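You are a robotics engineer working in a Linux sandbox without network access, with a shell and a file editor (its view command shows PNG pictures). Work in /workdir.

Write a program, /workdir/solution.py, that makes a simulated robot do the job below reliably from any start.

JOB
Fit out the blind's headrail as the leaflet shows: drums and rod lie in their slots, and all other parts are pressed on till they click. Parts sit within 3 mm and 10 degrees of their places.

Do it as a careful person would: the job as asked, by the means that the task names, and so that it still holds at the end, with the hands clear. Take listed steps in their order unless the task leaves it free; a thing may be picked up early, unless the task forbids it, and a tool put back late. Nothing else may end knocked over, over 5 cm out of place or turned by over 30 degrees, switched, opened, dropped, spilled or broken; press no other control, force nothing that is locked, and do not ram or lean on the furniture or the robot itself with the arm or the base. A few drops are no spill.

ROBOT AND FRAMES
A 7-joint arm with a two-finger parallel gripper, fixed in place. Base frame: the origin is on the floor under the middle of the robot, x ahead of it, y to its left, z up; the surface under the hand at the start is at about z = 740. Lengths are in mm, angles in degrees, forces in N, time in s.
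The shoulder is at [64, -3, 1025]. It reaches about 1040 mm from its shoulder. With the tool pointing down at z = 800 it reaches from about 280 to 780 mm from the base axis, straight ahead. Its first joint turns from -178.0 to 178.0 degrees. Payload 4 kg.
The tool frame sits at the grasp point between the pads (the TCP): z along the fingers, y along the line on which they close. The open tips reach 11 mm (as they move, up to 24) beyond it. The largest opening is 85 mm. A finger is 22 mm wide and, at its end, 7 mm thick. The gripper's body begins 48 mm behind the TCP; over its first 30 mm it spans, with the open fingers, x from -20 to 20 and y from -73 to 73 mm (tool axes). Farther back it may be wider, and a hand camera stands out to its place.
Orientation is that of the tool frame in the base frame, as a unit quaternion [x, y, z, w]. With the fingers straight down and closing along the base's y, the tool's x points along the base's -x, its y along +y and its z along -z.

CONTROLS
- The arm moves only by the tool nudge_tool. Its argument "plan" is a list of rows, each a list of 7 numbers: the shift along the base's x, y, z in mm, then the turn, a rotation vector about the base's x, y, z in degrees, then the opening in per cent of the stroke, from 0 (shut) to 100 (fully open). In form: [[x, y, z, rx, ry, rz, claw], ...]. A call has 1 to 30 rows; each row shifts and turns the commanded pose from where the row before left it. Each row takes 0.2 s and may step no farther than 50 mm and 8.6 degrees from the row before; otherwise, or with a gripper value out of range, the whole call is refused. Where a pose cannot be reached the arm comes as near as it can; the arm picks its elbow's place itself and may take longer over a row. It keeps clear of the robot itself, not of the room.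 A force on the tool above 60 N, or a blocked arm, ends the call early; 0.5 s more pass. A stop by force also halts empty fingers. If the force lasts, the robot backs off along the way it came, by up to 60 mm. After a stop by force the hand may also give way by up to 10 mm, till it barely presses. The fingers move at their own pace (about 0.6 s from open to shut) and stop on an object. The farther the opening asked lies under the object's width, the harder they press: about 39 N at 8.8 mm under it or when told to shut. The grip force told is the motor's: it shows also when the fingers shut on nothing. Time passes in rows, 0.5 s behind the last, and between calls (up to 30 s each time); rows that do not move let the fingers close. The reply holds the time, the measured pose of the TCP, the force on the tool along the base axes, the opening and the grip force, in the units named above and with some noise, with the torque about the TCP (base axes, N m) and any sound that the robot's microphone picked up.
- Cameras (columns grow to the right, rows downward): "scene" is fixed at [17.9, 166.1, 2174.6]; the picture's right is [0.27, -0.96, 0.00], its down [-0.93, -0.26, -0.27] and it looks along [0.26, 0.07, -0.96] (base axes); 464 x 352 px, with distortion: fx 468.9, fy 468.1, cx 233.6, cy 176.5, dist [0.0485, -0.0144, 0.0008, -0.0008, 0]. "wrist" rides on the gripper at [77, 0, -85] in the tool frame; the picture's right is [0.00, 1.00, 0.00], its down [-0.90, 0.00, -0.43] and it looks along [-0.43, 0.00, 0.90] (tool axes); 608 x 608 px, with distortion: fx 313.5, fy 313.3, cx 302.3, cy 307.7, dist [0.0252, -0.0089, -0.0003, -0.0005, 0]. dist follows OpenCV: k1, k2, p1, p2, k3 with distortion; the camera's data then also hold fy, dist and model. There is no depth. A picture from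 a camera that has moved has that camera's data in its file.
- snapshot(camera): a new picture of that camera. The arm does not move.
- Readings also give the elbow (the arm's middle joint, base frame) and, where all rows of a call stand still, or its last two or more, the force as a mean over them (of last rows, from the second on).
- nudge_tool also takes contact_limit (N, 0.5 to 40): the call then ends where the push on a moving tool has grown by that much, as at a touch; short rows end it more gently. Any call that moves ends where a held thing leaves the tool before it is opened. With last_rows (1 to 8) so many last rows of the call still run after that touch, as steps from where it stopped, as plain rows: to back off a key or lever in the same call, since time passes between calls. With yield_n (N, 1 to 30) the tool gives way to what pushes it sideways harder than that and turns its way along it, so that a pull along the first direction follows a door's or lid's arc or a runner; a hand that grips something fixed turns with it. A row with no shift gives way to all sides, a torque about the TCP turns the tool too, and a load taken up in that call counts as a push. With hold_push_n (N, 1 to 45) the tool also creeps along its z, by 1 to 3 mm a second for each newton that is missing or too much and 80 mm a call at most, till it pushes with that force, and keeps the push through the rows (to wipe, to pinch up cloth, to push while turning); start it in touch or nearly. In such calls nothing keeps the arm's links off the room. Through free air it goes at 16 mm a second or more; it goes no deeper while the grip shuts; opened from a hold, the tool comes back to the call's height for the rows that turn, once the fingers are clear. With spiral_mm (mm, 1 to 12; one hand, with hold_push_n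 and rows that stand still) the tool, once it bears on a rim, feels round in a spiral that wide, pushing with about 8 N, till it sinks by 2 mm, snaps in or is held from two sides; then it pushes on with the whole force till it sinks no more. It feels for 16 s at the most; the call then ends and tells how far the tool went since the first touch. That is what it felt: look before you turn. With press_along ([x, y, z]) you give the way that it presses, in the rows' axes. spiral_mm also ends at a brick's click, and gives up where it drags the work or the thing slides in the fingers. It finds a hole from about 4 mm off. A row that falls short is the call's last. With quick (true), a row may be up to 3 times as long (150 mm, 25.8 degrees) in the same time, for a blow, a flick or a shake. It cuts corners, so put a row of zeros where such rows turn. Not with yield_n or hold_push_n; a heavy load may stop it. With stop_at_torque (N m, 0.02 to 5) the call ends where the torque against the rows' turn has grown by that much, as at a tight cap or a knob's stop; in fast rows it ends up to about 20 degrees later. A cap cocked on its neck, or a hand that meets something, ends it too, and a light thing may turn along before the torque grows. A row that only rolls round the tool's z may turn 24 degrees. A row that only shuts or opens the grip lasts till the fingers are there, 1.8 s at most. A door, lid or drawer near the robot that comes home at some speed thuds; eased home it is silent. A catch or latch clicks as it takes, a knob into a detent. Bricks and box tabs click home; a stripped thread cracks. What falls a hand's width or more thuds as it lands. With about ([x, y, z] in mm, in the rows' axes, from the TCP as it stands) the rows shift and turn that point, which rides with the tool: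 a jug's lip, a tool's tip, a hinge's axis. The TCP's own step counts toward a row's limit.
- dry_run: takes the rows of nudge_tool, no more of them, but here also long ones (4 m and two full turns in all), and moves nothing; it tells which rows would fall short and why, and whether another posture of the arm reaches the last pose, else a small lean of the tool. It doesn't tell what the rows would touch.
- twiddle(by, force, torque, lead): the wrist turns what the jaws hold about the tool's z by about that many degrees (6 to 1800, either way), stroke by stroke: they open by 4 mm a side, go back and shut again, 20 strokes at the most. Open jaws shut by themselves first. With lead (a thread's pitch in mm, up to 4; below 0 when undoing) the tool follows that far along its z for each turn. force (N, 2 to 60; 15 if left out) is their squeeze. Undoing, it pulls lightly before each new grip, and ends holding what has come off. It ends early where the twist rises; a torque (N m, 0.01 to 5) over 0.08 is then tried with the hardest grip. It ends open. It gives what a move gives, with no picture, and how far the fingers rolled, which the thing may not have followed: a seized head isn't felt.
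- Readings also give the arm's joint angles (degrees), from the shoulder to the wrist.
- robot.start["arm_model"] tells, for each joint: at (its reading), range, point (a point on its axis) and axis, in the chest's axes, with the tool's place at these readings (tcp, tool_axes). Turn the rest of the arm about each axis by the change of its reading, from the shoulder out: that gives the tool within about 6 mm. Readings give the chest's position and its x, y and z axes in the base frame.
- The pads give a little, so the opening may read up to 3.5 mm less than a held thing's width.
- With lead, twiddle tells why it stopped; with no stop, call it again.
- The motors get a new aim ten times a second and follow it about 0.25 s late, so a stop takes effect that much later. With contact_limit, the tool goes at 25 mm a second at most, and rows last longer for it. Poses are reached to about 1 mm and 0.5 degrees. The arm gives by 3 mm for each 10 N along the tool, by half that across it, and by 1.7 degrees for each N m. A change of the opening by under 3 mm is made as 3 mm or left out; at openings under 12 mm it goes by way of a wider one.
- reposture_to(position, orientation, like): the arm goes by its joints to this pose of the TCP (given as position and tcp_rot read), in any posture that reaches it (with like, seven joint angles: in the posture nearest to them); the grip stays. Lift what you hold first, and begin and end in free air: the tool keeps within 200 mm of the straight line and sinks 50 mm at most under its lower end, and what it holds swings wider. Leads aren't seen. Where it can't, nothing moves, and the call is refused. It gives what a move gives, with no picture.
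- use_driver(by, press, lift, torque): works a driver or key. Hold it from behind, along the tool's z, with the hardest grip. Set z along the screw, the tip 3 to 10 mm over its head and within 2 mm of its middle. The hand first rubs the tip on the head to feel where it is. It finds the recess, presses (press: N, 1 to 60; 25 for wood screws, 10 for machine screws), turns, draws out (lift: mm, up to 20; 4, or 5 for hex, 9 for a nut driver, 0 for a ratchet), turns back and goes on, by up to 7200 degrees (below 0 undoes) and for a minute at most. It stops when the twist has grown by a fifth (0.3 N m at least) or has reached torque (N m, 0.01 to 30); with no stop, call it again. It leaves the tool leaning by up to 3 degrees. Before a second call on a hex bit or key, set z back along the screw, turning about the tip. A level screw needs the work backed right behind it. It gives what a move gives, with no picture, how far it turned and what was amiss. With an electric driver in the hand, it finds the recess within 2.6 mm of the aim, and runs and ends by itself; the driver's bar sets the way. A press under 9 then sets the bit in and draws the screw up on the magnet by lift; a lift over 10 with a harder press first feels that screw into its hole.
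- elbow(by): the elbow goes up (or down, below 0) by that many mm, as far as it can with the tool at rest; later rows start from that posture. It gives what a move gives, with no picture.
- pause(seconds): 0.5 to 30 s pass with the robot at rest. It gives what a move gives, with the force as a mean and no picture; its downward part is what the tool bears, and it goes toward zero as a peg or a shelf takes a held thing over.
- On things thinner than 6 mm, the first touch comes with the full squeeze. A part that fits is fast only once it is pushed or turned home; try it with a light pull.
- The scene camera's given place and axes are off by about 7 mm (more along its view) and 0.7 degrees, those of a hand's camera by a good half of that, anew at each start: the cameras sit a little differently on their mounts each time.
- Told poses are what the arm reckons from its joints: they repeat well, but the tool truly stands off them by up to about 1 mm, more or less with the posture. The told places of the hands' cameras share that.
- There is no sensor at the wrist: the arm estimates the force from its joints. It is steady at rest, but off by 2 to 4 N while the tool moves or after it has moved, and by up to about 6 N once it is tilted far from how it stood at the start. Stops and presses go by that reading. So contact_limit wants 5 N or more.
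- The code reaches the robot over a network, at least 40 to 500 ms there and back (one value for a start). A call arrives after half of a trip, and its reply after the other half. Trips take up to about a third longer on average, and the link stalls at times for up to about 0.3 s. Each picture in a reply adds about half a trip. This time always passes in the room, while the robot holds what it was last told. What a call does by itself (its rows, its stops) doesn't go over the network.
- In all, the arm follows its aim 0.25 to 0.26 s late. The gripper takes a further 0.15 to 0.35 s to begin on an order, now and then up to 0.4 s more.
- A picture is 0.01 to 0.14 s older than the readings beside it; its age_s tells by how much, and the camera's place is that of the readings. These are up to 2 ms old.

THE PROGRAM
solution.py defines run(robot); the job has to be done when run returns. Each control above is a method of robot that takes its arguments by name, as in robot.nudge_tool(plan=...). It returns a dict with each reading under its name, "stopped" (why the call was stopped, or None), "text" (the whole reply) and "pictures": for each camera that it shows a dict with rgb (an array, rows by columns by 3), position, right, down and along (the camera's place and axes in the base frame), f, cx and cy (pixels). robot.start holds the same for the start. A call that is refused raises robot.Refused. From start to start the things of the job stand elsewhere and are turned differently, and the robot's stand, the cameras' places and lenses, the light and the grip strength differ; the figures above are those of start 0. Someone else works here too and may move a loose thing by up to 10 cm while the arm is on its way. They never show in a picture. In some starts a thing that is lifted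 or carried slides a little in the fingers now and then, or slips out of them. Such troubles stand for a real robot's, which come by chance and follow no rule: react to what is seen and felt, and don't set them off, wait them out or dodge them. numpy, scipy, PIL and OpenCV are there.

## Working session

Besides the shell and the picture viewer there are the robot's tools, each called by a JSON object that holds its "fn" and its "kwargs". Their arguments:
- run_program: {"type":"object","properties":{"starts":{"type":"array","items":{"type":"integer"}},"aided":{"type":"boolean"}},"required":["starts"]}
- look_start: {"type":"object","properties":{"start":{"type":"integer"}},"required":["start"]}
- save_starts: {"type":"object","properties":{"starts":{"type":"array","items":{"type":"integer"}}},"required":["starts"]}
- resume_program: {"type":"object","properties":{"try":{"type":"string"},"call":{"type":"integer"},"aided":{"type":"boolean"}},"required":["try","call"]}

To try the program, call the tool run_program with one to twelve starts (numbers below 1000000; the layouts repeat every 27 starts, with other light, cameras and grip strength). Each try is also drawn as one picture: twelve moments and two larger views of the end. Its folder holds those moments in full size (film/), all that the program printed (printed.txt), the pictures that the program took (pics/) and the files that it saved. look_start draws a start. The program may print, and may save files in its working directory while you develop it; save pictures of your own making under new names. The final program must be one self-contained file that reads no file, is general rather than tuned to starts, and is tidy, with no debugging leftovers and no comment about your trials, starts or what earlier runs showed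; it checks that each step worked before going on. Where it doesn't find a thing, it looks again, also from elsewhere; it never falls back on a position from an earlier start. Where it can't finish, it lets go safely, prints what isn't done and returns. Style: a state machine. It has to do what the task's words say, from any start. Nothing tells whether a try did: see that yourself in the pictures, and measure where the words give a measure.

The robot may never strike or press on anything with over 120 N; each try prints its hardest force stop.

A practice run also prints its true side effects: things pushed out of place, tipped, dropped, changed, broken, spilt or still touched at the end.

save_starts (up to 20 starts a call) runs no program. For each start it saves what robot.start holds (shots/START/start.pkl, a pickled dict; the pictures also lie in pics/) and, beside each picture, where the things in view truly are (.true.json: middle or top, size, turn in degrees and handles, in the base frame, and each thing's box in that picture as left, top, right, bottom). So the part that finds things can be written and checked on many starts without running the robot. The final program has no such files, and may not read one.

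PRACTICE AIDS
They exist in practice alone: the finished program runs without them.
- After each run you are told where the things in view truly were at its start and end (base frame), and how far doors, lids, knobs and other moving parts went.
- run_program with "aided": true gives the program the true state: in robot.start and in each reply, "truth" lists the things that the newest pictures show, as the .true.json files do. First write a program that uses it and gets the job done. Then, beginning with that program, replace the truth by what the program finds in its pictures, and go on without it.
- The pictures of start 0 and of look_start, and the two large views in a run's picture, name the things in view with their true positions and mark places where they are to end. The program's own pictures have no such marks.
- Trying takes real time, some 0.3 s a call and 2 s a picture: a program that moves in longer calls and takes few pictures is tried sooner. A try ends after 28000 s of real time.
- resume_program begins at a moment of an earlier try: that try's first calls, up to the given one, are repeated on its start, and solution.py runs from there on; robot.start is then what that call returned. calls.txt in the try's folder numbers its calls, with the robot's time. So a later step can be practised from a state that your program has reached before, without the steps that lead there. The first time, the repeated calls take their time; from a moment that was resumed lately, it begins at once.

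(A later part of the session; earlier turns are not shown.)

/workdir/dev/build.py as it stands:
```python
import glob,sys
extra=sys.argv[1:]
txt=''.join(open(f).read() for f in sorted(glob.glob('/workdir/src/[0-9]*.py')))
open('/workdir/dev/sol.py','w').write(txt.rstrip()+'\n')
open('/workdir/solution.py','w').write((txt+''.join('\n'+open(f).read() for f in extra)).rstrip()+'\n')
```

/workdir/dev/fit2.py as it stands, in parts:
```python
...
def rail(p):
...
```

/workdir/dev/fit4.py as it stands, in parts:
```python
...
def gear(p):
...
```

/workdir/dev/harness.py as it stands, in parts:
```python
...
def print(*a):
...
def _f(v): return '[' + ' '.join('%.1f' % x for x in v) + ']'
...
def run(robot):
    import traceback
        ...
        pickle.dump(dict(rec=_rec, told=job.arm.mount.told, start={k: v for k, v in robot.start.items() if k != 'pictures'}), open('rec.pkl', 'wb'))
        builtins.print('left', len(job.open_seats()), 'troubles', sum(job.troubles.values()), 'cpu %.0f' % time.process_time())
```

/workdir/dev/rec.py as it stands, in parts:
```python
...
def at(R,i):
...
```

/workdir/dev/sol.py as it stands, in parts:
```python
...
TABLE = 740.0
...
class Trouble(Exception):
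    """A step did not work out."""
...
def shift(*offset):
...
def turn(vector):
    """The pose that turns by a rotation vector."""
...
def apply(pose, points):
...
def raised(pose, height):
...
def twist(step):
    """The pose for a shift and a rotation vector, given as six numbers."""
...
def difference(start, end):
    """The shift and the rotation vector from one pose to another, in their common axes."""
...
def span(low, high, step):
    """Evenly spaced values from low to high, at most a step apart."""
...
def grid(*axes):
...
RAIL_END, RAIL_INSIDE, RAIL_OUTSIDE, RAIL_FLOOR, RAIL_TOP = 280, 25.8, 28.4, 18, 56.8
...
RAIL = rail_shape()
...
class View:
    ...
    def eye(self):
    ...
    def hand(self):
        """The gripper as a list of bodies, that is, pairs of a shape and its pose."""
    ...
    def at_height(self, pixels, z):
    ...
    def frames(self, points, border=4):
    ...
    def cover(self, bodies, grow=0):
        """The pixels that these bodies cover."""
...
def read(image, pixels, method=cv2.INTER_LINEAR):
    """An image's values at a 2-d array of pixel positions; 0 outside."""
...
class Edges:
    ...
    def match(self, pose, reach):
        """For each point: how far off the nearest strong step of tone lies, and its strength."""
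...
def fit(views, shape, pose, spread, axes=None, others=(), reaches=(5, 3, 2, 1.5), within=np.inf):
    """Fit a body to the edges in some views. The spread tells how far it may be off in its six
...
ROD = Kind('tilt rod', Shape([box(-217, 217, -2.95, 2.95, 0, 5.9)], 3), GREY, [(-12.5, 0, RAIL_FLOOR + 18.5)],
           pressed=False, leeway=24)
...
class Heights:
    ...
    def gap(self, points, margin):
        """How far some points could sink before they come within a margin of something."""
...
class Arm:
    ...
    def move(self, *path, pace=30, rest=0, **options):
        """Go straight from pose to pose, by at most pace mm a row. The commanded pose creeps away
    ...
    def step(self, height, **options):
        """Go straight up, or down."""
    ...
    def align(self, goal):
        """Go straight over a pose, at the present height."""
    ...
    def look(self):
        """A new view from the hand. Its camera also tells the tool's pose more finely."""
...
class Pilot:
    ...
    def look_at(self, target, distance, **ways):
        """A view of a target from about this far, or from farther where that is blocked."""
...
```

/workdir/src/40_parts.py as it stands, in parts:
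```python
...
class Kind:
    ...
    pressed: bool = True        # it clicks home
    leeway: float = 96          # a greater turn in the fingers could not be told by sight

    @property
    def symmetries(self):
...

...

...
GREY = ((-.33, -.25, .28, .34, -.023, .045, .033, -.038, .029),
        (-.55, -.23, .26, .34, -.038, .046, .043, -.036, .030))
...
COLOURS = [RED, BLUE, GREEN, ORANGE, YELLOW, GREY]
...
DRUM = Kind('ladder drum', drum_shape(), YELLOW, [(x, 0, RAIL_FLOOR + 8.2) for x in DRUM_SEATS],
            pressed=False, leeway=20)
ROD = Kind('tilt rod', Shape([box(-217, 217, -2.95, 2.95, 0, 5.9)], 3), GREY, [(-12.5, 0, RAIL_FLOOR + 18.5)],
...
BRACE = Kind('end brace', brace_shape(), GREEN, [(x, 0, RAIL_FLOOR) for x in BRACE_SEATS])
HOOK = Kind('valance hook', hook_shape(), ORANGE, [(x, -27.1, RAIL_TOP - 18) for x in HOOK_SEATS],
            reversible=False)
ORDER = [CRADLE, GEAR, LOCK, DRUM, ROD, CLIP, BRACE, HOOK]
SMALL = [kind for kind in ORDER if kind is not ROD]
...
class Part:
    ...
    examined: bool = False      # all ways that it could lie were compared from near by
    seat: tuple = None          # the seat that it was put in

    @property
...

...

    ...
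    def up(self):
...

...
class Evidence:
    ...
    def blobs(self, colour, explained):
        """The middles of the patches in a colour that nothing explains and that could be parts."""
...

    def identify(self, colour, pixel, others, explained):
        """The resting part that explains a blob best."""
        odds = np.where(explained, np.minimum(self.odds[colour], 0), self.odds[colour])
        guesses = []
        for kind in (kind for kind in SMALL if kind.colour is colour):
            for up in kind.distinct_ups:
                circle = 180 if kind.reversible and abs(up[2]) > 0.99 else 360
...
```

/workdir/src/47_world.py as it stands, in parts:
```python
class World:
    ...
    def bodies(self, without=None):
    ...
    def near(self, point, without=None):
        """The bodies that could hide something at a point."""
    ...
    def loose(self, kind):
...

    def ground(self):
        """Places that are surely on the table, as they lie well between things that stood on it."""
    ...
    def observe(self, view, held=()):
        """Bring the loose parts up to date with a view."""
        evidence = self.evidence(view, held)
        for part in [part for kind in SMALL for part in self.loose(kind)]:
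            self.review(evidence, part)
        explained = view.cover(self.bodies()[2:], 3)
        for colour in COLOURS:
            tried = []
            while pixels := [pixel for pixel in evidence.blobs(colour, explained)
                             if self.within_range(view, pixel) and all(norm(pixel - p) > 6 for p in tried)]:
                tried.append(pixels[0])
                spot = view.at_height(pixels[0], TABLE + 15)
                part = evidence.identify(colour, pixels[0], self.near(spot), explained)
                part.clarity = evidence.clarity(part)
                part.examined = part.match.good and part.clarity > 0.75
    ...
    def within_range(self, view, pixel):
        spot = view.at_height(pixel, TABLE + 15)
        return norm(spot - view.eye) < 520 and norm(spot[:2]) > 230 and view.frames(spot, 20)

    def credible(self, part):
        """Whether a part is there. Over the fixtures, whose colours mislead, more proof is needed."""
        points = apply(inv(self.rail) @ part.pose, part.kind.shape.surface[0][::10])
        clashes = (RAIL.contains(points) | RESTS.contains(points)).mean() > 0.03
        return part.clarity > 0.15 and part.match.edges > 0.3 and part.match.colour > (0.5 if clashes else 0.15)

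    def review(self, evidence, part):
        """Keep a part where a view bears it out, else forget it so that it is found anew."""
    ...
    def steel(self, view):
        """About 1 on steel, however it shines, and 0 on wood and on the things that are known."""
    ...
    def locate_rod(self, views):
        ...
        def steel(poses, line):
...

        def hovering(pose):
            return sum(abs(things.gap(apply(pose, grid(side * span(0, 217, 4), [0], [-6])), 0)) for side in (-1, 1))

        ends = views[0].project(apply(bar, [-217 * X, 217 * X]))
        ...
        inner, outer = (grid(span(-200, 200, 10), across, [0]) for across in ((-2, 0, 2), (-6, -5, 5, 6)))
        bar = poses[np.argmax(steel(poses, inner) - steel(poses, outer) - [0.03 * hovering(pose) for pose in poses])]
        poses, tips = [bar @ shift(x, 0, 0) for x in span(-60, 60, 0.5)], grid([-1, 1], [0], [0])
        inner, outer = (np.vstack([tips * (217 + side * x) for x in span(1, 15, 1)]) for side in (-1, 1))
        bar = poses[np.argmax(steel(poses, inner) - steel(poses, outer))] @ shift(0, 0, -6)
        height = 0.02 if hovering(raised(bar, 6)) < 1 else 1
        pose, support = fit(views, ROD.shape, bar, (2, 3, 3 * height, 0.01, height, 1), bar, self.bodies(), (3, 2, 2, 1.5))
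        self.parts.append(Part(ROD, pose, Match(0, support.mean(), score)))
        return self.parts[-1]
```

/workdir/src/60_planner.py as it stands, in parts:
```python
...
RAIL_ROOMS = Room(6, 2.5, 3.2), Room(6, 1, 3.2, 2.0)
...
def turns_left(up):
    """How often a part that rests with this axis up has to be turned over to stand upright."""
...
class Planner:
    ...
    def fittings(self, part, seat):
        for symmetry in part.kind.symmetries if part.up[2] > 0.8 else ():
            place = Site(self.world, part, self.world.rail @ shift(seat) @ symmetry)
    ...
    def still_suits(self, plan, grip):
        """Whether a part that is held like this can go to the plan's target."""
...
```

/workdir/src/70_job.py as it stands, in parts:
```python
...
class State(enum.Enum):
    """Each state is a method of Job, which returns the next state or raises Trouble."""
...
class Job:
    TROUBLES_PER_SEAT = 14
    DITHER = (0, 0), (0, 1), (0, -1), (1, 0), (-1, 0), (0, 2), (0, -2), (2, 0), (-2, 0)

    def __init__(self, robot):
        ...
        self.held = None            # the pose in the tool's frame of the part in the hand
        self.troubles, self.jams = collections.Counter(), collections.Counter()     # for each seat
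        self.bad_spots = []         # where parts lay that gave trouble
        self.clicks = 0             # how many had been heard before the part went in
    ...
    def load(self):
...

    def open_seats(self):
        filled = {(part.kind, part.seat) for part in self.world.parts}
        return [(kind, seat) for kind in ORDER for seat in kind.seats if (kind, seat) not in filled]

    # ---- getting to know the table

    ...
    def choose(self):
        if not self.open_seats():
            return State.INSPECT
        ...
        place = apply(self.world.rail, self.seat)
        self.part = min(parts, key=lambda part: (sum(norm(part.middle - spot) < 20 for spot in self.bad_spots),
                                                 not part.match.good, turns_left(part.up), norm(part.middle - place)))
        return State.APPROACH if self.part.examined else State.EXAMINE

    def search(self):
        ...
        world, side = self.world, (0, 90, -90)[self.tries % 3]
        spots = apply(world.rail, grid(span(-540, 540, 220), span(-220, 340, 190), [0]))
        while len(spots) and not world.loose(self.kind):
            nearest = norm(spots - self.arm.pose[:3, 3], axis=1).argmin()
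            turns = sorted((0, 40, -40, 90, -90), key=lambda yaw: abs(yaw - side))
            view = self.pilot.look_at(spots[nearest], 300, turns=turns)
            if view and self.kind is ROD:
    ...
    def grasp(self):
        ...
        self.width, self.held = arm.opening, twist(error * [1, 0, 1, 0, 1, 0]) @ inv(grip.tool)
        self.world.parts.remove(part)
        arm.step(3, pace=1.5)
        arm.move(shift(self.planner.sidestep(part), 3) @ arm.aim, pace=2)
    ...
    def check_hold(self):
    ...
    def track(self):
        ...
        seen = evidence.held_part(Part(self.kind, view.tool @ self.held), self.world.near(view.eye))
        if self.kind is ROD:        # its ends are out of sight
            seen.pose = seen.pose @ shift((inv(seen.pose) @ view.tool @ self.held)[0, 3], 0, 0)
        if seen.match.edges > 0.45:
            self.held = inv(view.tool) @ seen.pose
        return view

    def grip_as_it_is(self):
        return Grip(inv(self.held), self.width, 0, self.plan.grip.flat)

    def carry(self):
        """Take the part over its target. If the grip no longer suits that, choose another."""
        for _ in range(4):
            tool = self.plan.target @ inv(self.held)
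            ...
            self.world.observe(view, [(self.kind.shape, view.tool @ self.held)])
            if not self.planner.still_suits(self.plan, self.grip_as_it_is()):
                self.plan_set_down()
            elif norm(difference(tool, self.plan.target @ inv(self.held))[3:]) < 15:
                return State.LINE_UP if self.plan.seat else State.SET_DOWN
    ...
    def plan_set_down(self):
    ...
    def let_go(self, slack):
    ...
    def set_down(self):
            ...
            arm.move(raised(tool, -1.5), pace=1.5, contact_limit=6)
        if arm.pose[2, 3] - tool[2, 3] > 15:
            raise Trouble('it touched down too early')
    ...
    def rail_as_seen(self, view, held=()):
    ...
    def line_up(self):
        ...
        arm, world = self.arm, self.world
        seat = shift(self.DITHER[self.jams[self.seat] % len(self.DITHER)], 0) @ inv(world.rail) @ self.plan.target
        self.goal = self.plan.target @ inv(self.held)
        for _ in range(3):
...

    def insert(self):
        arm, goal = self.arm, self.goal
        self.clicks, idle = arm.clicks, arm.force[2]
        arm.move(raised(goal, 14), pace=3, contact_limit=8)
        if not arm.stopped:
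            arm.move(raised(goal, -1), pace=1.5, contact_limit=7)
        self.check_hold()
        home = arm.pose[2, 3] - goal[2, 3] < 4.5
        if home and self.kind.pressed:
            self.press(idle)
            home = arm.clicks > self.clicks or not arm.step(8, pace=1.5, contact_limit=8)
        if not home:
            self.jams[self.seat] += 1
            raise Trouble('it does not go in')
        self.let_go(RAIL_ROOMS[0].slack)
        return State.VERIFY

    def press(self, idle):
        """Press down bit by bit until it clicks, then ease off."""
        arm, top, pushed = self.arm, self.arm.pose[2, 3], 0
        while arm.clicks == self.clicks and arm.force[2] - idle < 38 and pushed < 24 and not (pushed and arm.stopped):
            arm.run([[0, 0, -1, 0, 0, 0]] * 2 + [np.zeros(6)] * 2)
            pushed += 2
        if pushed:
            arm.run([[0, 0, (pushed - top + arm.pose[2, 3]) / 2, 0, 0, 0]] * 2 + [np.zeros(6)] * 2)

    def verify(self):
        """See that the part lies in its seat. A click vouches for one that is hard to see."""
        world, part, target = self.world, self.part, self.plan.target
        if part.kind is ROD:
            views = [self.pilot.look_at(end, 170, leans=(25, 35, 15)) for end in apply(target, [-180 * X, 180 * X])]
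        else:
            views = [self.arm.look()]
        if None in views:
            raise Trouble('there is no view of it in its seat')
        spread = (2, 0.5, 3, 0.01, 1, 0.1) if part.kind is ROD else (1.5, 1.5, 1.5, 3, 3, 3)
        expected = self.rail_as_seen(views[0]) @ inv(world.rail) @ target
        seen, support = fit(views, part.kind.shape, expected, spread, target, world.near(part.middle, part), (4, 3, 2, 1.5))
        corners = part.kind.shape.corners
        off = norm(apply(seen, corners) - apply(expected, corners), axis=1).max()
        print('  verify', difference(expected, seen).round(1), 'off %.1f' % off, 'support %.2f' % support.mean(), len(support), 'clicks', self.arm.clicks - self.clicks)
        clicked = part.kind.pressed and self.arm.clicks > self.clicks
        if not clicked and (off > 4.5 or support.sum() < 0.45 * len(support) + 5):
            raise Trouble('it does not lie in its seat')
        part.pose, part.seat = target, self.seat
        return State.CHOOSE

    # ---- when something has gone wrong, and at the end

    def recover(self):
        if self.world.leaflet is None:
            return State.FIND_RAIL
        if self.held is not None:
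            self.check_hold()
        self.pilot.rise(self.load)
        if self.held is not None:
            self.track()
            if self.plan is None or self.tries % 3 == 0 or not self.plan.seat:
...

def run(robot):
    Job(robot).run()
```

View /workdir/tmp/a.png

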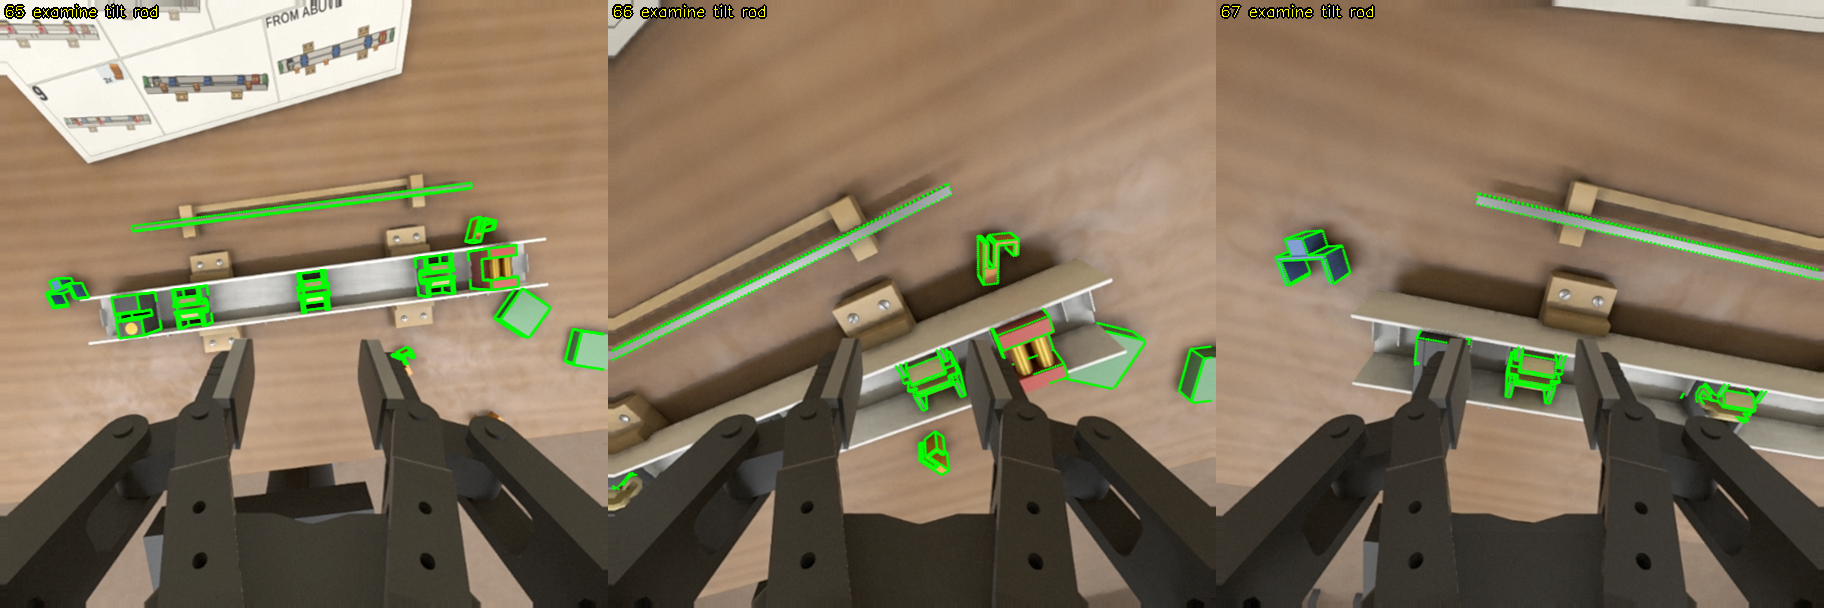

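```bash
cd /workdir; python3 - <<'E'
def sub(f,a,b,n=1):
    s=open(f).read(); assert a in s,(f,a); open(f,'w').write(s.replace(a,b,n))
f='src/47_world.py'
sub(f,'''        def hovering(pose):
            return sum(abs(things.gap(apply(pose, grid(side * span(0, 217, 4), [0], [-6])), 0)) for side in (-1, 1))
''','''        def gaps(pose):
            return np.array([things.gap(apply(pose, grid(side * span(0, 217, 4), [0], [-6])), 0) for side in (-1, 1)])
''')
sub(f,"- [0.03 * hovering(pose) for pose in poses])]","- [0.03 * norm(gaps(pose), 1) for pose in poses])]")
sub(f,'''        bar = poses[np.argmax(steel(poses, inner) - steel(poses, outer))] @ shift(0, 0, -6)
        height = 0.02 if hovering(raised(bar, 6)) < 1 else 1
        pose, support = fit(views, ROD.shape, bar, (2, 3, 3 * height, 0.01, height, 1), bar, self.bodies(), (3, 2, 2, 1.5))
''','''        bar = poses[np.argmax(steel(poses, inner) - steel(poses, outer))]
        for _ in range(4):
            left, right = gaps(bar)
            bar = raised(bar, -(left + right) / 2) @ turn(Y * np.degrees((right - left) / 350))
        bar = bar @ shift(0, 0, -6)
        pose, support = fit(views, ROD.shape, bar, (2, 3, 0.02, 0.01, 0.01, 1), bar, self.bodies(), (3, 2, 2, 1.5))
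''')
E
python3 dev/build.py dev/harness.py; cd dev; export OMP_NUM_THREADS=1; (python3 t29.py a > ../tmp/a.txt 2>&1 &  python3 t29.py b > ../tmp/b.txt 2>&1; wait); cat ../tmp/a.txt ../tmp/b.txt | cut -c1-150
```

```text
0 rail [  0.  106.9  16. ] dir [434.    0.1  -0. ] edges 0.84 score 1.08 truth [-1.2  0.7 -0.5]
1 rail [ -0.1 106.8  16. ] dir [434.  -0.  -0.] edges 0.74 score 1.08 truth [ 0.4 -0.8  0.5]
2 rail [ -0.2 106.8  16. ] dir [-434.    -0.1    0. ] edges 0.74 score 1.09 truth [ 0.2  0.4 -0.5]
5 rail [ -0.1 106.7  16. ] dir [-434.    -0.1    0. ] edges 0.71 score 1.09 truth [0.1 1.2 0.2]
7 rail [ -0.2 107.   16. ] dir [-434.    -0.2    0. ] edges 0.80 score 1.08 truth [0.9 0.8 0.6]
10 rail [  0.  106.8  16. ] dir [434.   0.  -0.] edges 0.75 score 1.08 truth [-0.2  0.1  0.3]
13 rail [ -0.1 107.   16. ] dir [434.   -0.1  -0. ] edges 0.78 score 1.08 truth [-0.8  0.9 -0.6]
16 rail [ -0.1 106.8  16. ] dir [-434.     0.1    0. ] edges 0.73 score 1.08 truth [-0.3 -0.2  0.2]
19 rail [-24.9  82.3   9. ] dir [431.9  39.   17.8] edges 0.59 score 1.05 truth [ 1.8  1.2 -6.1]
20 rail [  0.1 106.9  16. ] dir [434.   0.  -0.] edges 0.79 score 1.08 truth [-1.4  0.8 -0.1]
23 rail [ -0.1 106.7  16. ] dir [-434.    -0.1    0. ] edges 0.78 score 1.08 truth [-1.   0.8 -0.1]
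25 rail [ -0.  106.9  16. ] dir [-434.    0.    0.] edges 0.78 score 1.09 truth [ 0.1  0.2 -0. ]
016_start0 survey rail [  0.1 107.1  16. ] dir [434.    0.1  -0. ] edges 0.85 score 1.08 truth [-1.   0.9 -0.7]
016_start0 ex89 rail [  0.6 107.2  16. ] dir [434.   -0.7   0. ] edges 0.80 score 1.08 truth [-0.6  0.6 -0.7]
017_start1 survey rail [ -0.1 107.1  16. ] dir [434.    0.4  -0. ] edges 0.76 score 1.08 truth [ 0.5 -0.7  0.3]
017_start2 survey rail [ -0.1 106.9  16. ] dir [-434.    -0.2    0. ] edges 0.75 score 1.09 truth [ 0.2  0.3 -0.7]
017_start3 survey rail [ -0.2 106.7  16. ] dir [-434.     0.2   -0. ] edges 0.79 score 1.07 truth [-0.5  0.6 -0.7]
018_start1 survey rail [ -0. 107.  16.] dir [434.    0.3   0. ] edges 0.76 score 1.08 truth [ 0.6 -0.8  0.3]
018_start1 ex78 rail [ -0.2 106.9  16. ] dir [434.   0.  -0.] edges 0.81 score 1.07 truth [ 0.3 -0.7  0.3]
018_start1 ex82 rail [ -0.4 107.   16. ] dir [434.    0.2  -0. ] edges 0.84 score 1.07 truth [ 0.3 -0.6  0.3]
018_start2 survey rail [ -0.2 106.9  16. ] dir [-434.    -0.1    0. ] edges 0.72 score 1.08 truth [ 0.2  0.3 -0.6]
018_start2 ex65 rail [ -0.1 106.5  16. ] dir [-434.    -0.1    0. ] edges 0.69 score 1.09 truth [-0.2  0.2 -0.6]
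018_start3 survey rail [ -0.1 106.8  16. ] dir [-434.     0.2   -0. ] edges 0.77 score 1.08 truth [-0.7  0.5 -0.9]
018_start6 survey rail [ -0.1 106.8  16. ] dir [434.   0.   0.] edges 0.74 score 1.07 truth [-0.  -1.  -0.1]
018_start6 ex62 rail [ -0.3 106.7  16. ] dir [434.   -0.1  -0. ] edges 0.70 score 1.00 truth [-0.2 -0.9 -0.1]
018_start6 ex72 rail [ -0.2 106.7  16. ] dir [434.   -0.1  -0. ] edges 0.73 score 1.04 truth [-0.2 -0.9 -0.1]
```

```bash
cd /workdir; python3 - <<'E'
def sub(f,a,b,n=1):
    s=open(f).read(); assert a in s,(f,a); open(f,'w').write(s.replace(a,b,n))
f='src/47_world.py'
sub(f,"[0], [-6])), 0) for side","[0], [-6])), 4) for side")
sub(f,"        for _ in range(4):\n            left, right = gaps(bar)","        for _ in range(4 if abs(gaps(bar)).max() < 7 else 0):\n            left, right = gaps(bar)")
E
python3 dev/build.py dev/harness.py; cd dev; export OMP_NUM_THREADS=1; python3 t29.py a | cut -c1-150; grep -n "verify\|  track" ../runs/018_start2/log.txt | head -80 | cut -c1-120
```

```text
0 rail [  0.  106.9  16. ] dir [434.    0.1  -0. ] edges 0.84 score 1.08 truth [-1.2  0.7 -0.5]
1 rail [ -0.1 106.8  16. ] dir [434.  -0.  -0.] edges 0.74 score 1.08 truth [ 0.4 -0.8  0.5]
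2 rail [ -0.2 106.8  16. ] dir [-434.    -0.1    0. ] edges 0.74 score 1.09 truth [ 0.2  0.4 -0.5]
5 rail [ -0.1 106.7  16. ] dir [-434.    -0.1    0. ] edges 0.71 score 1.09 truth [0.1 1.2 0.2]
7 rail [ -0.2 107.   16. ] dir [-434.    -0.2    0. ] edges 0.80 score 1.08 truth [0.9 0.8 0.6]
10 rail [  0.  106.8  16. ] dir [434.   0.  -0.] edges 0.75 score 1.08 truth [-0.2  0.1  0.3]
13 rail [ -0.1 107.   16. ] dir [434.   -0.1  -0. ] edges 0.78 score 1.08 truth [-0.8  0.9 -0.6]
16 rail [ -0.1 106.8  16. ] dir [-434.     0.1    0. ] edges 0.73 score 1.08 truth [-0.3 -0.2  0.2]
19 rail [-25.2  81.   15.5] dir [432.   42.    1.5] edges 0.81 score 1.05 truth [0.7 0.4 0.3]
20 rail [  0.1 106.9  16. ] dir [434.   0.  -0.] edges 0.79 score 1.08 truth [-1.4  0.8 -0.1]
23 rail [ -0.1 106.7  16. ] dir [-434.    -0.1    0. ] edges 0.78 score 1.08 truth [-1.   0.8 -0.1]
25 rail [ -0.  106.9  16. ] dir [-434.    0.    0.] edges 0.78 score 1.09 truth [ 0.1  0.2 -0. ]
47:  track [0.1 -0.1 -0.1 0.4 -0.0 0.1] edges 0.68 colour 0.72
52:  track [-0.1 -0.1 0.1 0.1 -0.1 -0.1] edges 0.71 colour 0.66
71:  verify [ 0.3  0.1  1.1  0.3 -0.2 -0.2] off 1.3 support 0.70 264 clicks 1
113:  track [-0.0 -0.1 0.3 0.2 -0.1 -0.1] edges 0.71 colour 0.76
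118:  track [-0.0 -0.0 0.0 0.1 0.1 0.0] edges 0.73 colour 0.80
136:  verify [-0.3 -0.1  0.8  0.3  1.4 -0.1] off 1.6 support 0.73 288 clicks 1
158:  track [-0.4 -0.1 -0.0 0.2 -0.1 0.1] edges 0.69 colour 0.68
163:  track [0.1 -0.0 -0.0 0.1 0.0 0.0] edges 0.73 colour 0.70
182:  verify [ 0.   0.3  1.1  0.1  0.1 -0.2] off 1.2 support 0.70 290 clicks 1
206:  track [-0.8 -0.0 0.8 0.3 0.2 0.1] edges 0.81 colour 0.24
242:  track [-0.8 0.0 0.7 -0.2 -0.1 0.1] edges 0.73 colour 0.63
248:  track [-0.0 -0.0 0.1 0.0 0.1 0.1] edges 0.73 colour 0.58
265:  verify [-0.8  0.  -0.8 -0.3  0.1  0.3] off 1.3 support 0.72 213 clicks 1
289:  track [-0.5 0.0 0.3 0.1 -0.0 -0.1] edges 0.77 colour 0.33
321:  track [-0.9 -0.2 0.4 0.1 0.1 0.0] edges 0.74 colour 0.50
327:  track [-0.5 0.2 0.5 -0.2 0.1 0.1] edges 0.73 colour 0.50
337:  track [0.3 -0.1 -0.2 0.0 0.0 -0.0] edges 0.73 colour 0.49
341:  track [0.1 -0.1 -0.1 0.1 0.1 0.0] edges 0.72 colour 0.49
346:  track [-0.2 0.1 0.3 -0.1 0.1 -0.0] edges 0.73 colour 0.49
356:  track [0.2 -0.1 -0.2 0.1 0.0 -0.1] edges 0.72 colour 0.49
360:  track [0.0 -0.0 -0.0 0.0 0.0 -0.0] edges 0.71 colour 0.49
365:  track [-0.2 0.1 0.2 -0.1 0.0 0.0] edges 0.75 colour 0.49
382:  verify [-1.4 -1.  -0.9 -0.3  0.3  0.2] off 2.0 support 0.87 183 clicks 1
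406:  track [-0.6 -0.1 -0.1 0.0 -0.1 0.1] edges 0.65 colour 0.85
412:  track [0.1 0.0 -0.1 0.0 -0.1 -0.0] edges 0.68 colour 0.74
424:  verify [ 1.3  0.8  0.4  1.3 -1.8 -0.6] off 1.8 support 0.67 152 clicks 0
448:  track [-0.1 0.1 -0.0 -0.1 0.0 0.0] edges 0.57 colour 0.86
454:  track [-0.0 -0.0 -0.1 0.1 -0.1 -0.2] edges 0.50 colour 0.85
466:  verify [ 0.1 -1.  -0.1 -0.5  1.2 -0.2] off 1.2 support 0.74 272 clicks 0
490:  track [-0.9 -0.2 -0.3 0.0 -4.4 0.1] edges 0.51 colour 0.84
495:  track [-0.2 -0.0 -0.1 0.1 -0.3 0.0] edges 0.51 colour 0.83
507:  verify [ 0.4 -0.4  1.1  0.4  0.8 -0.3] off 1.7 support 0.71 277 clicks 0
533:  track [-0.0 -0.0 0.1 0.0 -0.0 -0.0] edges 0.78 colour -0.33
538:  track [-0.0 0.0 0.1 0.0 -0.0 -0.0] edges 0.80 colour -0.15
555:  verify [ 0.4  1.2  1.6 -0.2 -0.   0. ] off 2.8 support 0.61 338 clicks 0
579:  track [-0.2 0.0 0.2 0.1 0.1 0.3] edges 0.83 colour 0.80
609:  track [0.3 -0.2 1.6 0.3 3.0 -0.2] edges 0.81 colour 0.69
615:  track [0.3 -0.1 -0.3 0.3 0.1 -0.1] edges 0.78 colour 0.68
631:  verify [ 0.1  1.1  1.4 -0.4  0.6 -0.7] off 2.2 support 0.84 165 clicks 1
656:  track [-0.4 -0.1 0.6 -0.0 0.2 0.2] edges 0.84 colour 0.79
689:  track [0.8 -0.2 0.4 0.0 2.5 0.1] edges 0.81 colour 0.66
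695:  track [0.0 -0.1 0.0 -0.0 0.0 0.1] edges 0.79 colour 0.65
712:  verify [ 0.6  0.3  1.5  0.1 -0.  -0.2] off 1.7 support 0.87 162 clicks 1
735:  track [-0.7 0.1 0.8 -0.0 -0.2 -0.0] edges 0.80 colour 0.79
766:  track [0.7 -0.1 0.6 -0.0 2.8 0.2] edges 0.82 colour 0.65
772:  track [0.0 -0.2 -0.1 0.1 -0.0 0.0] edges 0.79 colour 0.68
790:  verify [ 0.5  0.1  1.8 -0.1 -0.1 -0.2] off 1.9 support 0.86 167 clicks 1
815:  track [-0.3 -0.1 0.4 -0.1 -0.4 0.2] edges 0.79 colour 0.92
846:  track [-0.3 -0.1 1.0 0.2 0.3 0.1] edges 0.88 colour 0.90
882:  track [-0.2 0.1 0.1 -0.2 0.2 0.1] edges 0.78 colour 0.80
888:  track [0.0 -0.0 0.0 0.0 0.1 0.1] edges 0.76 colour 0.81
904:  verify [ 1.2  0.   1.7 -0.6 -1.1  0.3] off 2.5 support 0.81 100 clicks 1
926:  track [-0.3 0.0 1.0 0.1 0.5 0.0] edges 0.91 colour 0.90
959:  track [-0.4 -0.1 0.2 -0.1 -0.4 0.1] edges 0.79 colour 0.82
965:  track [-0.1 0.0 0.0 0.0 -0.1 0.2] edges 0.79 colour 0.82
982:  verify [-0.6  0.2  1.6  0.2  0.3 -0.1] off 1.9 support 0.92 98 clicks 1
1007:  track [-2.2 -0.0 2.8 0.0 -0.1 0.1] edges 0.68 colour -0.09
1041:  track [-0.6 -0.0 0.1 0.1 -0.2 0.1] edges 0.82 colour 0.46
1047:  track [-0.1 -0.1 0.0 0.2 -0.1 -0.0] edges 0.78 colour 0.48
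1057:  track [-0.0 -0.0 0.1 0.1 -0.0 0.1] edges 0.81 colour 0.46
1061:  track [-0.0 0.0 -0.0 0.0 0.0 0.1] edges 0.82 colour 0.48
1067:  track [0.0 -0.1 -0.1 0.1 -0.0 -0.0] edges 0.77 colour 0.46
1085:  verify [-0.  -0.   0.1 -0.3  0.9  1.3] off 0.8 support 0.87 199 clicks 1
1108:  track [-0.9 -0.0 0.5 0.1 -0.1 -0.2] edges 0.72 colour 0.67
1138:  track [-0.4 -0.1 0.1 -0.0 0.2 -0.0] edges 0.80 colour 0.60
1172:  track [-0.7 0.0 -0.0 -1.0 -0.7 -0.1] edges 0.81 colour 0.51
1178:  track [0.0 0.1 -0.1 -0.2 -0.1 0.0] edges 0.81 colour 0.59
1194:  verify [ 0.   0.4  1.   0.2  0.2 -0.2] off 1.2 support 0.80 194 clicks 1
1220:  track [-0.7 -0.1 0.0 -0.0 0.0 -0.0] edges 0.82 colour 0.57
1250:  track [-0.0 -0.1 0.0 0.0 0.3 -0.1] edges 0.73 colour 0.43
1253:  track [-0.1 -0.1 0.2 -0.1 0.0 0.0] edges 0.79 colour 0.24
1286:  track [-0.0 -0.1 0.1 -0.0 0.3 -0.0] edges 0.77 colour 0.36
1292:  track [0.0 -0.0 -0.0 -0.1 0.3 -0.0] edges 0.73 colour 0.35
1309:  verify [-0.1 -0.3 -0.1 -0.3  1.  -1.4] off 0.8 support 0.84 187 clicks 1
```

```bash
cd /workdir; python3 - <<'E'
def sub(f,a,b,n=1):
    s=open(f).read(); assert a in s,(f,a); open(f,'w').write(s.replace(a,b,n))
f='src/40_parts.py'
sub(f,"[(x, -27.1, RAIL_TOP - 18)","[(x, -26.8, RAIL_TOP - 18)")
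sub(f,"    leeway: float = 96          # a greater turn in the fingers could not be told by sight\n",
"""    leeway: float = 96          # a greater turn in the fingers could not be told by sight
    least_edges: float = 0.45   # the share of its edges that shows in the fingers in any light
""")
sub(f,"pressed=False, leeway=20)","pressed=False, leeway=20, least_edges=0.28)")
sub(f,"    seat: tuple = None          # the seat that it was put in\n","""    rough: bool = False         # its pose is good enough to take it, but not to fit it
    seat: tuple = None          # the seat that it was put in
""")
sub(f,'''    def identify(self, colour, pixel, others, explained):
        """The resting part that explains a blob best."""
        odds = np.where(explained, np.minimum(self.odds[colour], 0), self.odds[colour])
        guesses = []
        for kind in (kind for kind in SMALL if kind.colour is colour):
''','''    def identify(self, kinds, pixel, others, explained):
        """Of some kinds of one colour, the part at rest on the table that explains a blob best."""
        odds, guesses = self.odds[kinds[0].colour], []
        odds = np.where(explained, np.minimum(odds, 0), odds)
        for kind in kinds:
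''')
f='src/47_world.py'
sub(f,'''    def ground(self):''','''    def open_seats(self, kinds=ORDER):
        filled = {(part.kind, part.seat) for part in self.parts}
        return [(kind, seat) for kind in kinds for seat in kind.seats if (kind, seat) not in filled]

    def ground(self):''')
sub(f,'''        """Bring the loose parts up to date with a view."""
        evidence = self.evidence(view, held)
        for part in [part for kind in SMALL for part in self.loose(kind)]:
            self.review(evidence, part)
        explained = view.cover(self.bodies()[2:], 3)
        for colour in COLOURS:
            tried = []
            while pixels := [pixel for pixel in evidence.blobs(colour, explained)
                             if self.within_range(view, pixel) and all(norm(pixel - p) > 6 for p in tried)]:
                tried.append(pixels[0])
                spot = view.at_height(pixels[0], TABLE + 15)
                part = evidence.identify(colour, pixels[0], self.near(spot), explained)
''','''        """Bring the loose parts up to date with a view. Held is a list with the body in the hand."""
        evidence = self.evidence(view, held)
        wanted = [kind for kind in SMALL if len(self.open_seats([kind])) > sum(shape is kind.shape for shape, _ in held)]
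        self.parts = [part for part in self.parts if part.seat or part.kind in (*wanted, ROD)]
        for part in [part for kind in wanted for part in self.loose(kind)]:
            self.review(evidence, part)
        explained = view.cover(self.bodies()[2:], 3)
        for colour in COLOURS:
            kinds, tried = [kind for kind in wanted if kind.colour is colour], []
            while kinds and (pixels := [pixel for pixel in evidence.blobs(colour, explained) if
                                        self.within_range(view, pixel) and all(norm(pixel - p) > 6 for p in tried)]):
                tried.append(pixels[0])
                spot = view.at_height(pixels[0], TABLE + 15)
                part = evidence.identify(kinds, pixels[0], self.near(spot), explained)
''')
sub(f,'''        spot = view.at_height(pixel, TABLE + 15)
        return norm(spot - view.eye) < 520 and norm(spot[:2]) > 230 and view.frames(spot, 20)
''','''        """Whether a pixel shows the table, and from near enough."""
        spot = view.at_height(pixel, TABLE + 15)
        x, y, _ = apply(inv(self.rail), spot)
        return abs(x) < 660 and y > -245 and norm(spot - view.eye) < 520 and view.frames(spot, 20)
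''')
sub(f,'''        """Whether a part is there. Over the fixtures, whose colours mislead, more proof is needed."""
''','''        """Whether a part is there. Over the fixtures, whose shadows are grey, more proof is needed."""
''')
sub(f,'''        return part.clarity > 0.15 and part.match.edges > 0.3 and part.match.colour > (0.5 if clashes else 0.15)
''','''        if clashes and (part.kind.colour is GREY or part.match.colour < 0.5):
            return False
        return part.clarity > 0.15 and part.match.edges > 0.3 and part.match.colour > 0.15
''')
f='src/60_planner.py'
sub(f,"if part.up[2] > 0.8 else ():","if part.up[2] > 0.8 and not part.rough else ():")
f='src/70_job.py'
sub(f,'''    def open_seats(self):
        filled = {(part.kind, part.seat) for part in self.world.parts}
        return [(kind, seat) for kind in ORDER for seat in kind.seats if (kind, seat) not in filled]

''','')
s=open(f).read().replace('self.open_seats()','self.world.open_seats()');open(f,'w').write(s)
sub(f,"    DITHER = (0, 0), (0, 1), (0, -1), (1, 0), (-1, 0), (0, 2), (0, -2), (2, 0), (-2, 0)\n",
"    DITHER = (0, 0), (0, 0.8), (0, -0.8), (0, 1.6), (0, -1.6), (1.2, 0), (-1.2, 0)      # along and across the rail\n")
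sub(f,"        self.troubles, self.jams = collections.Counter(), collections.Counter()     # for each seat\n",
"""        self.sure = True            # whether that pose can be trusted
        self.troubles = collections.Counter()       # for each seat
""")
sub(f,'''        self.part = min(parts, key=lambda part: (sum(norm(part.middle - spot) < 20 for spot in self.bad_spots),
                                                 not part.match.good, turns_left(part.up), norm(part.middle - place)))
''','''        self.part = min(parts, key=lambda part: (
            sum(norm(part.middle - spot) < 20 for spot in self.bad_spots), part.match.edges < 0.55,
            turns_left(part.up), norm(part.middle - place)))
''')
sub(f,'''        spots = apply(world.rail, grid(span(-540, 540, 220), span(-220, 340, 190), [0]))
''','''        spots, distance = grid(span(-540, 540, 220), span(-200, 340, 180), [0]), 300
        if self.kind is ROD:
            spots, distance = grid((0, -150, 150), (100, -100), [0]), 480
        spots = apply(world.rail, spots)
''')
sub(f,"self.pilot.look_at(spots[nearest], 300, turns=turns)","self.pilot.look_at(spots[nearest], distance, turns=turns)")
sub(f,"        self.world.parts.remove(part)\n        arm.step(3, pace=1.5)","        self.sure = not part.rough\n        self.world.parts.remove(part)\n        arm.step(3, pace=1.5)")
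sub(f,'''        if self.kind is ROD:        # its ends are out of sight
            seen.pose = seen.pose @ shift((inv(seen.pose) @ view.tool @ self.held)[0, 3], 0, 0)
        if seen.match.edges > 0.45:
            self.held = inv(view.tool) @ seen.pose
        return view
''','''        held = inv(view.tool) @ seen.pose
        if self.kind is ROD:        # its ends are out of sight, and a small tilt does not show
            change = difference(np.eye(4), inv(self.held) @ held)
            held = self.held @ twist(change * [0, 1, 1, 0, abs(change[4]) > 4, 1])
        if seen.match.edges > 0.45:
            self.held = held
        self.sure &= seen.match.edges > self.kind.least_edges - 0.03 * self.tries
        return view
''')
sub(f,'''    def carry(self):''','''    def plan_holds(self):
        return (self.sure or not self.plan.seat) and self.planner.still_suits(self.plan, self.grip_as_it_is())

    def carry(self):''')
sub(f,'''            if not self.planner.still_suits(self.plan, self.grip_as_it_is()):
                self.plan_set_down()
''','''            if not self.plan_holds():
                self.troubles[self.seat] += bool(self.plan.seat)
                self.plan_set_down()
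''')
sub(f,"        if arm.pose[2, 3] - tool[2, 3] > 15:","        if arm.pose[2, 3] - tool[2, 3] > (15 if self.sure else 45):")
sub(f,"        seat = shift(self.DITHER[self.jams[self.seat] % len(self.DITHER)], 0) @ inv(world.rail) @ self.plan.target\n","        seat = inv(world.rail) @ self.plan.target\n")
sub(f,'''            if not self.planner.still_suits(self.plan, self.grip_as_it_is()):
                raise Trouble('it has moved in the fingers')''','''            if not self.plan_holds():
                raise Trouble('it has moved in the fingers')''')
s=open(f).read()
a=s.index("    def insert(self):");b=s.index("    def press(self, idle):")
s=s[:a]+'''    def insert(self):
        """Lower the part into its seat. Where it catches, try a little aside."""
        arm, axes = self.arm, self.world.rail[:3, :2]
        axes = axes * -np.sign(self.goal[:3, 0] @ axes)     # away from the hand's camera first
        self.clicks, idle = arm.clicks, arm.force[2]
        for offset in self.DITHER:
            goal = shift(axes @ offset) @ self.goal
            if any(offset):
                arm.step(5, pace=2.5)
                arm.align(goal)
            if self.lower(goal) and (not self.kind.pressed or self.press(idle)):
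                self.let_go(RAIL_ROOMS[0].slack)
                return State.VERIFY
        self.sure &= self.kind is not ROD       # it may have slid along itself
        raise Trouble('it does not go in')

    def lower(self, goal):
        """Go down until the part touches something. Tells whether it is as good as home."""
        arm = self.arm
        if arm.aim[2, 3] < goal[2, 3] + 16 or arm.move(raised(goal, 14), pace=3, contact_limit=8):
            arm.move(raised(goal, -1), pace=1.5, contact_limit=7)
        self.check_hold()
        return arm.pose[2, 3] - goal[2, 3] < 4.5

'''+s[b:]
a=s.index("    def press(self, idle):");b=s.index("    # ---- when something has gone wrong")
s=s[:a]+'''    def press(self, idle):
        """Press down bit by bit until it clicks, then ease off. Tells whether the part is fast."""
        arm, top, pushed = self.arm, self.arm.pose[2, 3], 0
        while arm.clicks == self.clicks and arm.force[2] - idle < 38 and pushed < 24 and not (pushed and arm.stopped):
            arm.run([[0, 0, -1, 0, 0, 0]] * 2 + [np.zeros(6)] * 2)
            pushed += 2
        if pushed:
            arm.run([[0, 0, (pushed - top + arm.pose[2, 3]) / 2, 0, 0, 0]] * 2 + [np.zeros(6)] * 2)
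        return arm.clicks > self.clicks or not arm.step(8, pace=1.5, contact_limit=8)

    def verify(self):
        """See that the part lies in its seat. A click vouches for one that is hard to see."""
        part, target = self.part, self.plan.target
        if part.kind is ROD:
            self.check_rod(part, target)
        elif not self.lies_at(part, target, self.arm.look()) and self.arm.clicks == self.clicks:
            raise Trouble('it does not lie in its seat')
        part.pose, part.seat = target, self.seat
        return State.CHOOSE

    def lies_at(self, part, target, view):
        shape, world = part.kind.shape, self.world
        expected = self.rail_as_seen(view) @ inv(world.rail) @ target
        seen, support = fit([view], shape, expected, (1.5, 1.5, 1.5, 3, 3, 3), target, world.near(part.middle, part), (4, 3, 2, 1.5))
        off = norm(apply(seen, shape.corners) - apply(expected, shape.corners), axis=1).max()
        return off < 4.5 and support.sum() > 0.45 * len(support) + 5

    def check_rod(self, rod, target):
        """The rod hardly shows in the rail, so its seat is compared with the other ways that it
        could lie: with one end up on the cord lock, on the lock's roller, or on the tilt gear."""
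        views = [self.pilot.look_at(end, 170, leans=(25, 35, 15)) for end in apply(target, [-180 * X, 180 * X])]
        if None in views:
            raise Trouble('there is no view of it in its seat')
        seat, others = self.world.rail @ shift(self.seat), self.world.near(rod.middle, rod)
        poses = [seat @ shift(along, 0, (left + right) / 2) @ turn(Y * np.degrees((left - right) / 434))
                 for along, left, right in ((0, 0, 0), (5, 0, 11.5), (10, 0, 24), (-8, 26, -2))]
        scores = [fit(views, ROD.shape, pose, (2, 0.5, 1.5, 0.01, 0.2, 0.1), seat, others, (3, 2, 2, 1.5))[1].mean()
                  for pose in poses]
        if scores[0] < max(scores) - 0.08:
            rod.pose, rod.examined, rod.rough = poses[np.argmax(scores)], True, True
            raise Trouble('it does not lie in its slots')

'''+s[b:]
open(f,'w').write(s)
f='dev/harness.py'
sub(f,"job.open_seats()","job.world.open_seats()")
sub(f,"def run(robot):","""_fit = fit
def fit(views, shape, pose, spread, *a, **k):
    r = _fit(views, shape, pose, spread, *a, **k)
    if _job[0]._state in ('verify', 'inspect') and shape is not RAIL: print('  verify', _f(difference(pose, r[0])), 'support %.2f' % r[1].mean(), len(r[1]))
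    return r
def run(robot):""")
E
python3 dev/build.py dev/harness.py; cd dev; cat > t30.py <<'E'
from rec import *
for run in('018_start2','018_start6','016_start0'):
    R=load(run);k=[i for i,r in enumerate(R['rec']) if r['state']=='verify' and r['kind']=='tilt rod']
    if not k: continue
    r,v,w=at(R,k[0]);views=[at(R,i)[1] for i in k[:2]];rod=[p for p in w.parts if p.kind is ROD][0]
    w.parts=[p for p in w.parts if p.seat or p.kind.colour is not GREY or p is rod]
    seat,others=w.rail@shift(ROD.seats[0]),w.near(rod.middle,rod)
    poses = [seat @ shift(along, 0, (left + right) / 2) @ turn(Y * np.degrees((left - right) / 434)) for along, left, right in ((0, 0, 0), (5, 0, 11.5), (10, 0, 24), (-8, 26, -2))]
    print(run,[round(fit(views, ROD.shape, pose, (2, 0.5, 1.5, 0.01, 0.2, 0.1), seat, others, (3, 2, 2, 1.5))[1].mean(),2) for pose in poses])
E
python3 t30.py
```

```text
018_start2 [np.float64(0.53), np.float64(0.44), np.float64(0.29), np.float64(0.29)]
018_start6 [np.float64(0.49), np.float64(0.36), np.float64(0.3), np.float64(0.3)]
016_start0 [np.float64(0.8), np.float64(0.78), np.float64(0.73), np.float64(0.69)]
```

```bash
cd /workdir; sed -i 's/max(scores) - 0.08/max(scores) - 0.05/' src/70_job.py; python3 dev/build.py dev/harness.py; cat runs/018_start2/printed.txt | tail -3; grep -A7 "^INSERT.*tilt rod" runs/018_start[26]/log.txt | cut -c1-170; wc -l runs/018_start2/calls.txt; python3 -m pyflakes solution.py 2>&1 | head
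```

```text
left 0 troubles 4 cpu 540
runs/018_start2/log.txt:INSERT t=897 tilt rod (-12.5, 0, 36.5)
runs/018_start2/log.txt-    352 [-0.0 0.1 -20.7 -0.0 -0.0 0.0] c0 -> [495.6 -44.5 811.2] F[0.0 -0.3 0.4] o6.1 
runs/018_start2/log.txt-    353 [-0.2 0.0 -14.8 0.1 0.0 0.0] c0 -> [495.8 -44.4 801.0] F[-0.1 -0.3 1.2] o6.1 stopped in row 10: the force on the tool changed by as much a
runs/018_start2/log.txt-    354 [0.0 0.0 0.0 0.0 0.0 0.0] c0 -> [495.9 -44.4 801.0] F[0.1 -0.3 1.0] o6.1 
runs/018_start2/log.txt-    355 [0.0 0.0 0.0 0.0 0.0 0.0] c14 -> [495.9 -44.4 801.1] F[0.2 -0.3 0.9] o12.0 
runs/018_start2/log.txt-    356 [0.0 0.0 10.0 0.0 0.0 0.0] c14 -> [495.2 -44.4 810.8] F[0.0 0.9 1.5] o12.0 
runs/018_start2/log.txt-    357 [0.0 0.0 33.1 0.0 0.0 0.0] c14 -> [495.4 -44.1 844.1] F[-0.1 -0.1 1.2] o12.0 
runs/018_start2/log.txt-VERIFY t=908 tilt rod (-12.5, 0, 36.5)
--
runs/018_start6/log.txt:INSERT t=879 tilt rod (-12.5, 0, 36.5)
runs/018_start6/log.txt-    367 [-0.0 0.1 -20.8 0.0 0.1 0.0] c0 -> [381.6 387.8 810.5] F[-1.2 0.0 2.1] o6.0 
runs/018_start6/log.txt-    368 [0.0 0.1 -15.0 0.0 0.1 0.0] c0 -> [382.2 388.1 797.7] F[-3.9 -3.0 5.3] o6.0 
runs/018_start6/log.txt-    369 [0.0 0.0 0.0 0.0 0.0 0.0] c14 -> [382.1 388.0 797.7] F[-3.1 -2.2 1.0] o12.0 
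runs/018_start6/log.txt-    370 [0.0 0.0 10.0 0.0 0.0 0.0] c14 -> [381.8 388.3 805.1] F[-3.1 -1.1 -0.9] o12.0 
runs/018_start6/log.txt-    371 [0.0 0.0 39.0 0.0 0.0 0.0] c14 -> [381.4 387.5 844.3] F[-1.5 -0.8 -0.4] o12.0 
runs/018_start6/log.txt-VERIFY t=889 tilt rod (-12.5, 0, 36.5)
runs/018_start6/log.txt-    372 repo -> [380.1 387.7 913.8] F[-1.6 -0.6 1.6] o12.0 
870 runs/018_start2/calls.txt
python3.13: No module named pyflakes
```

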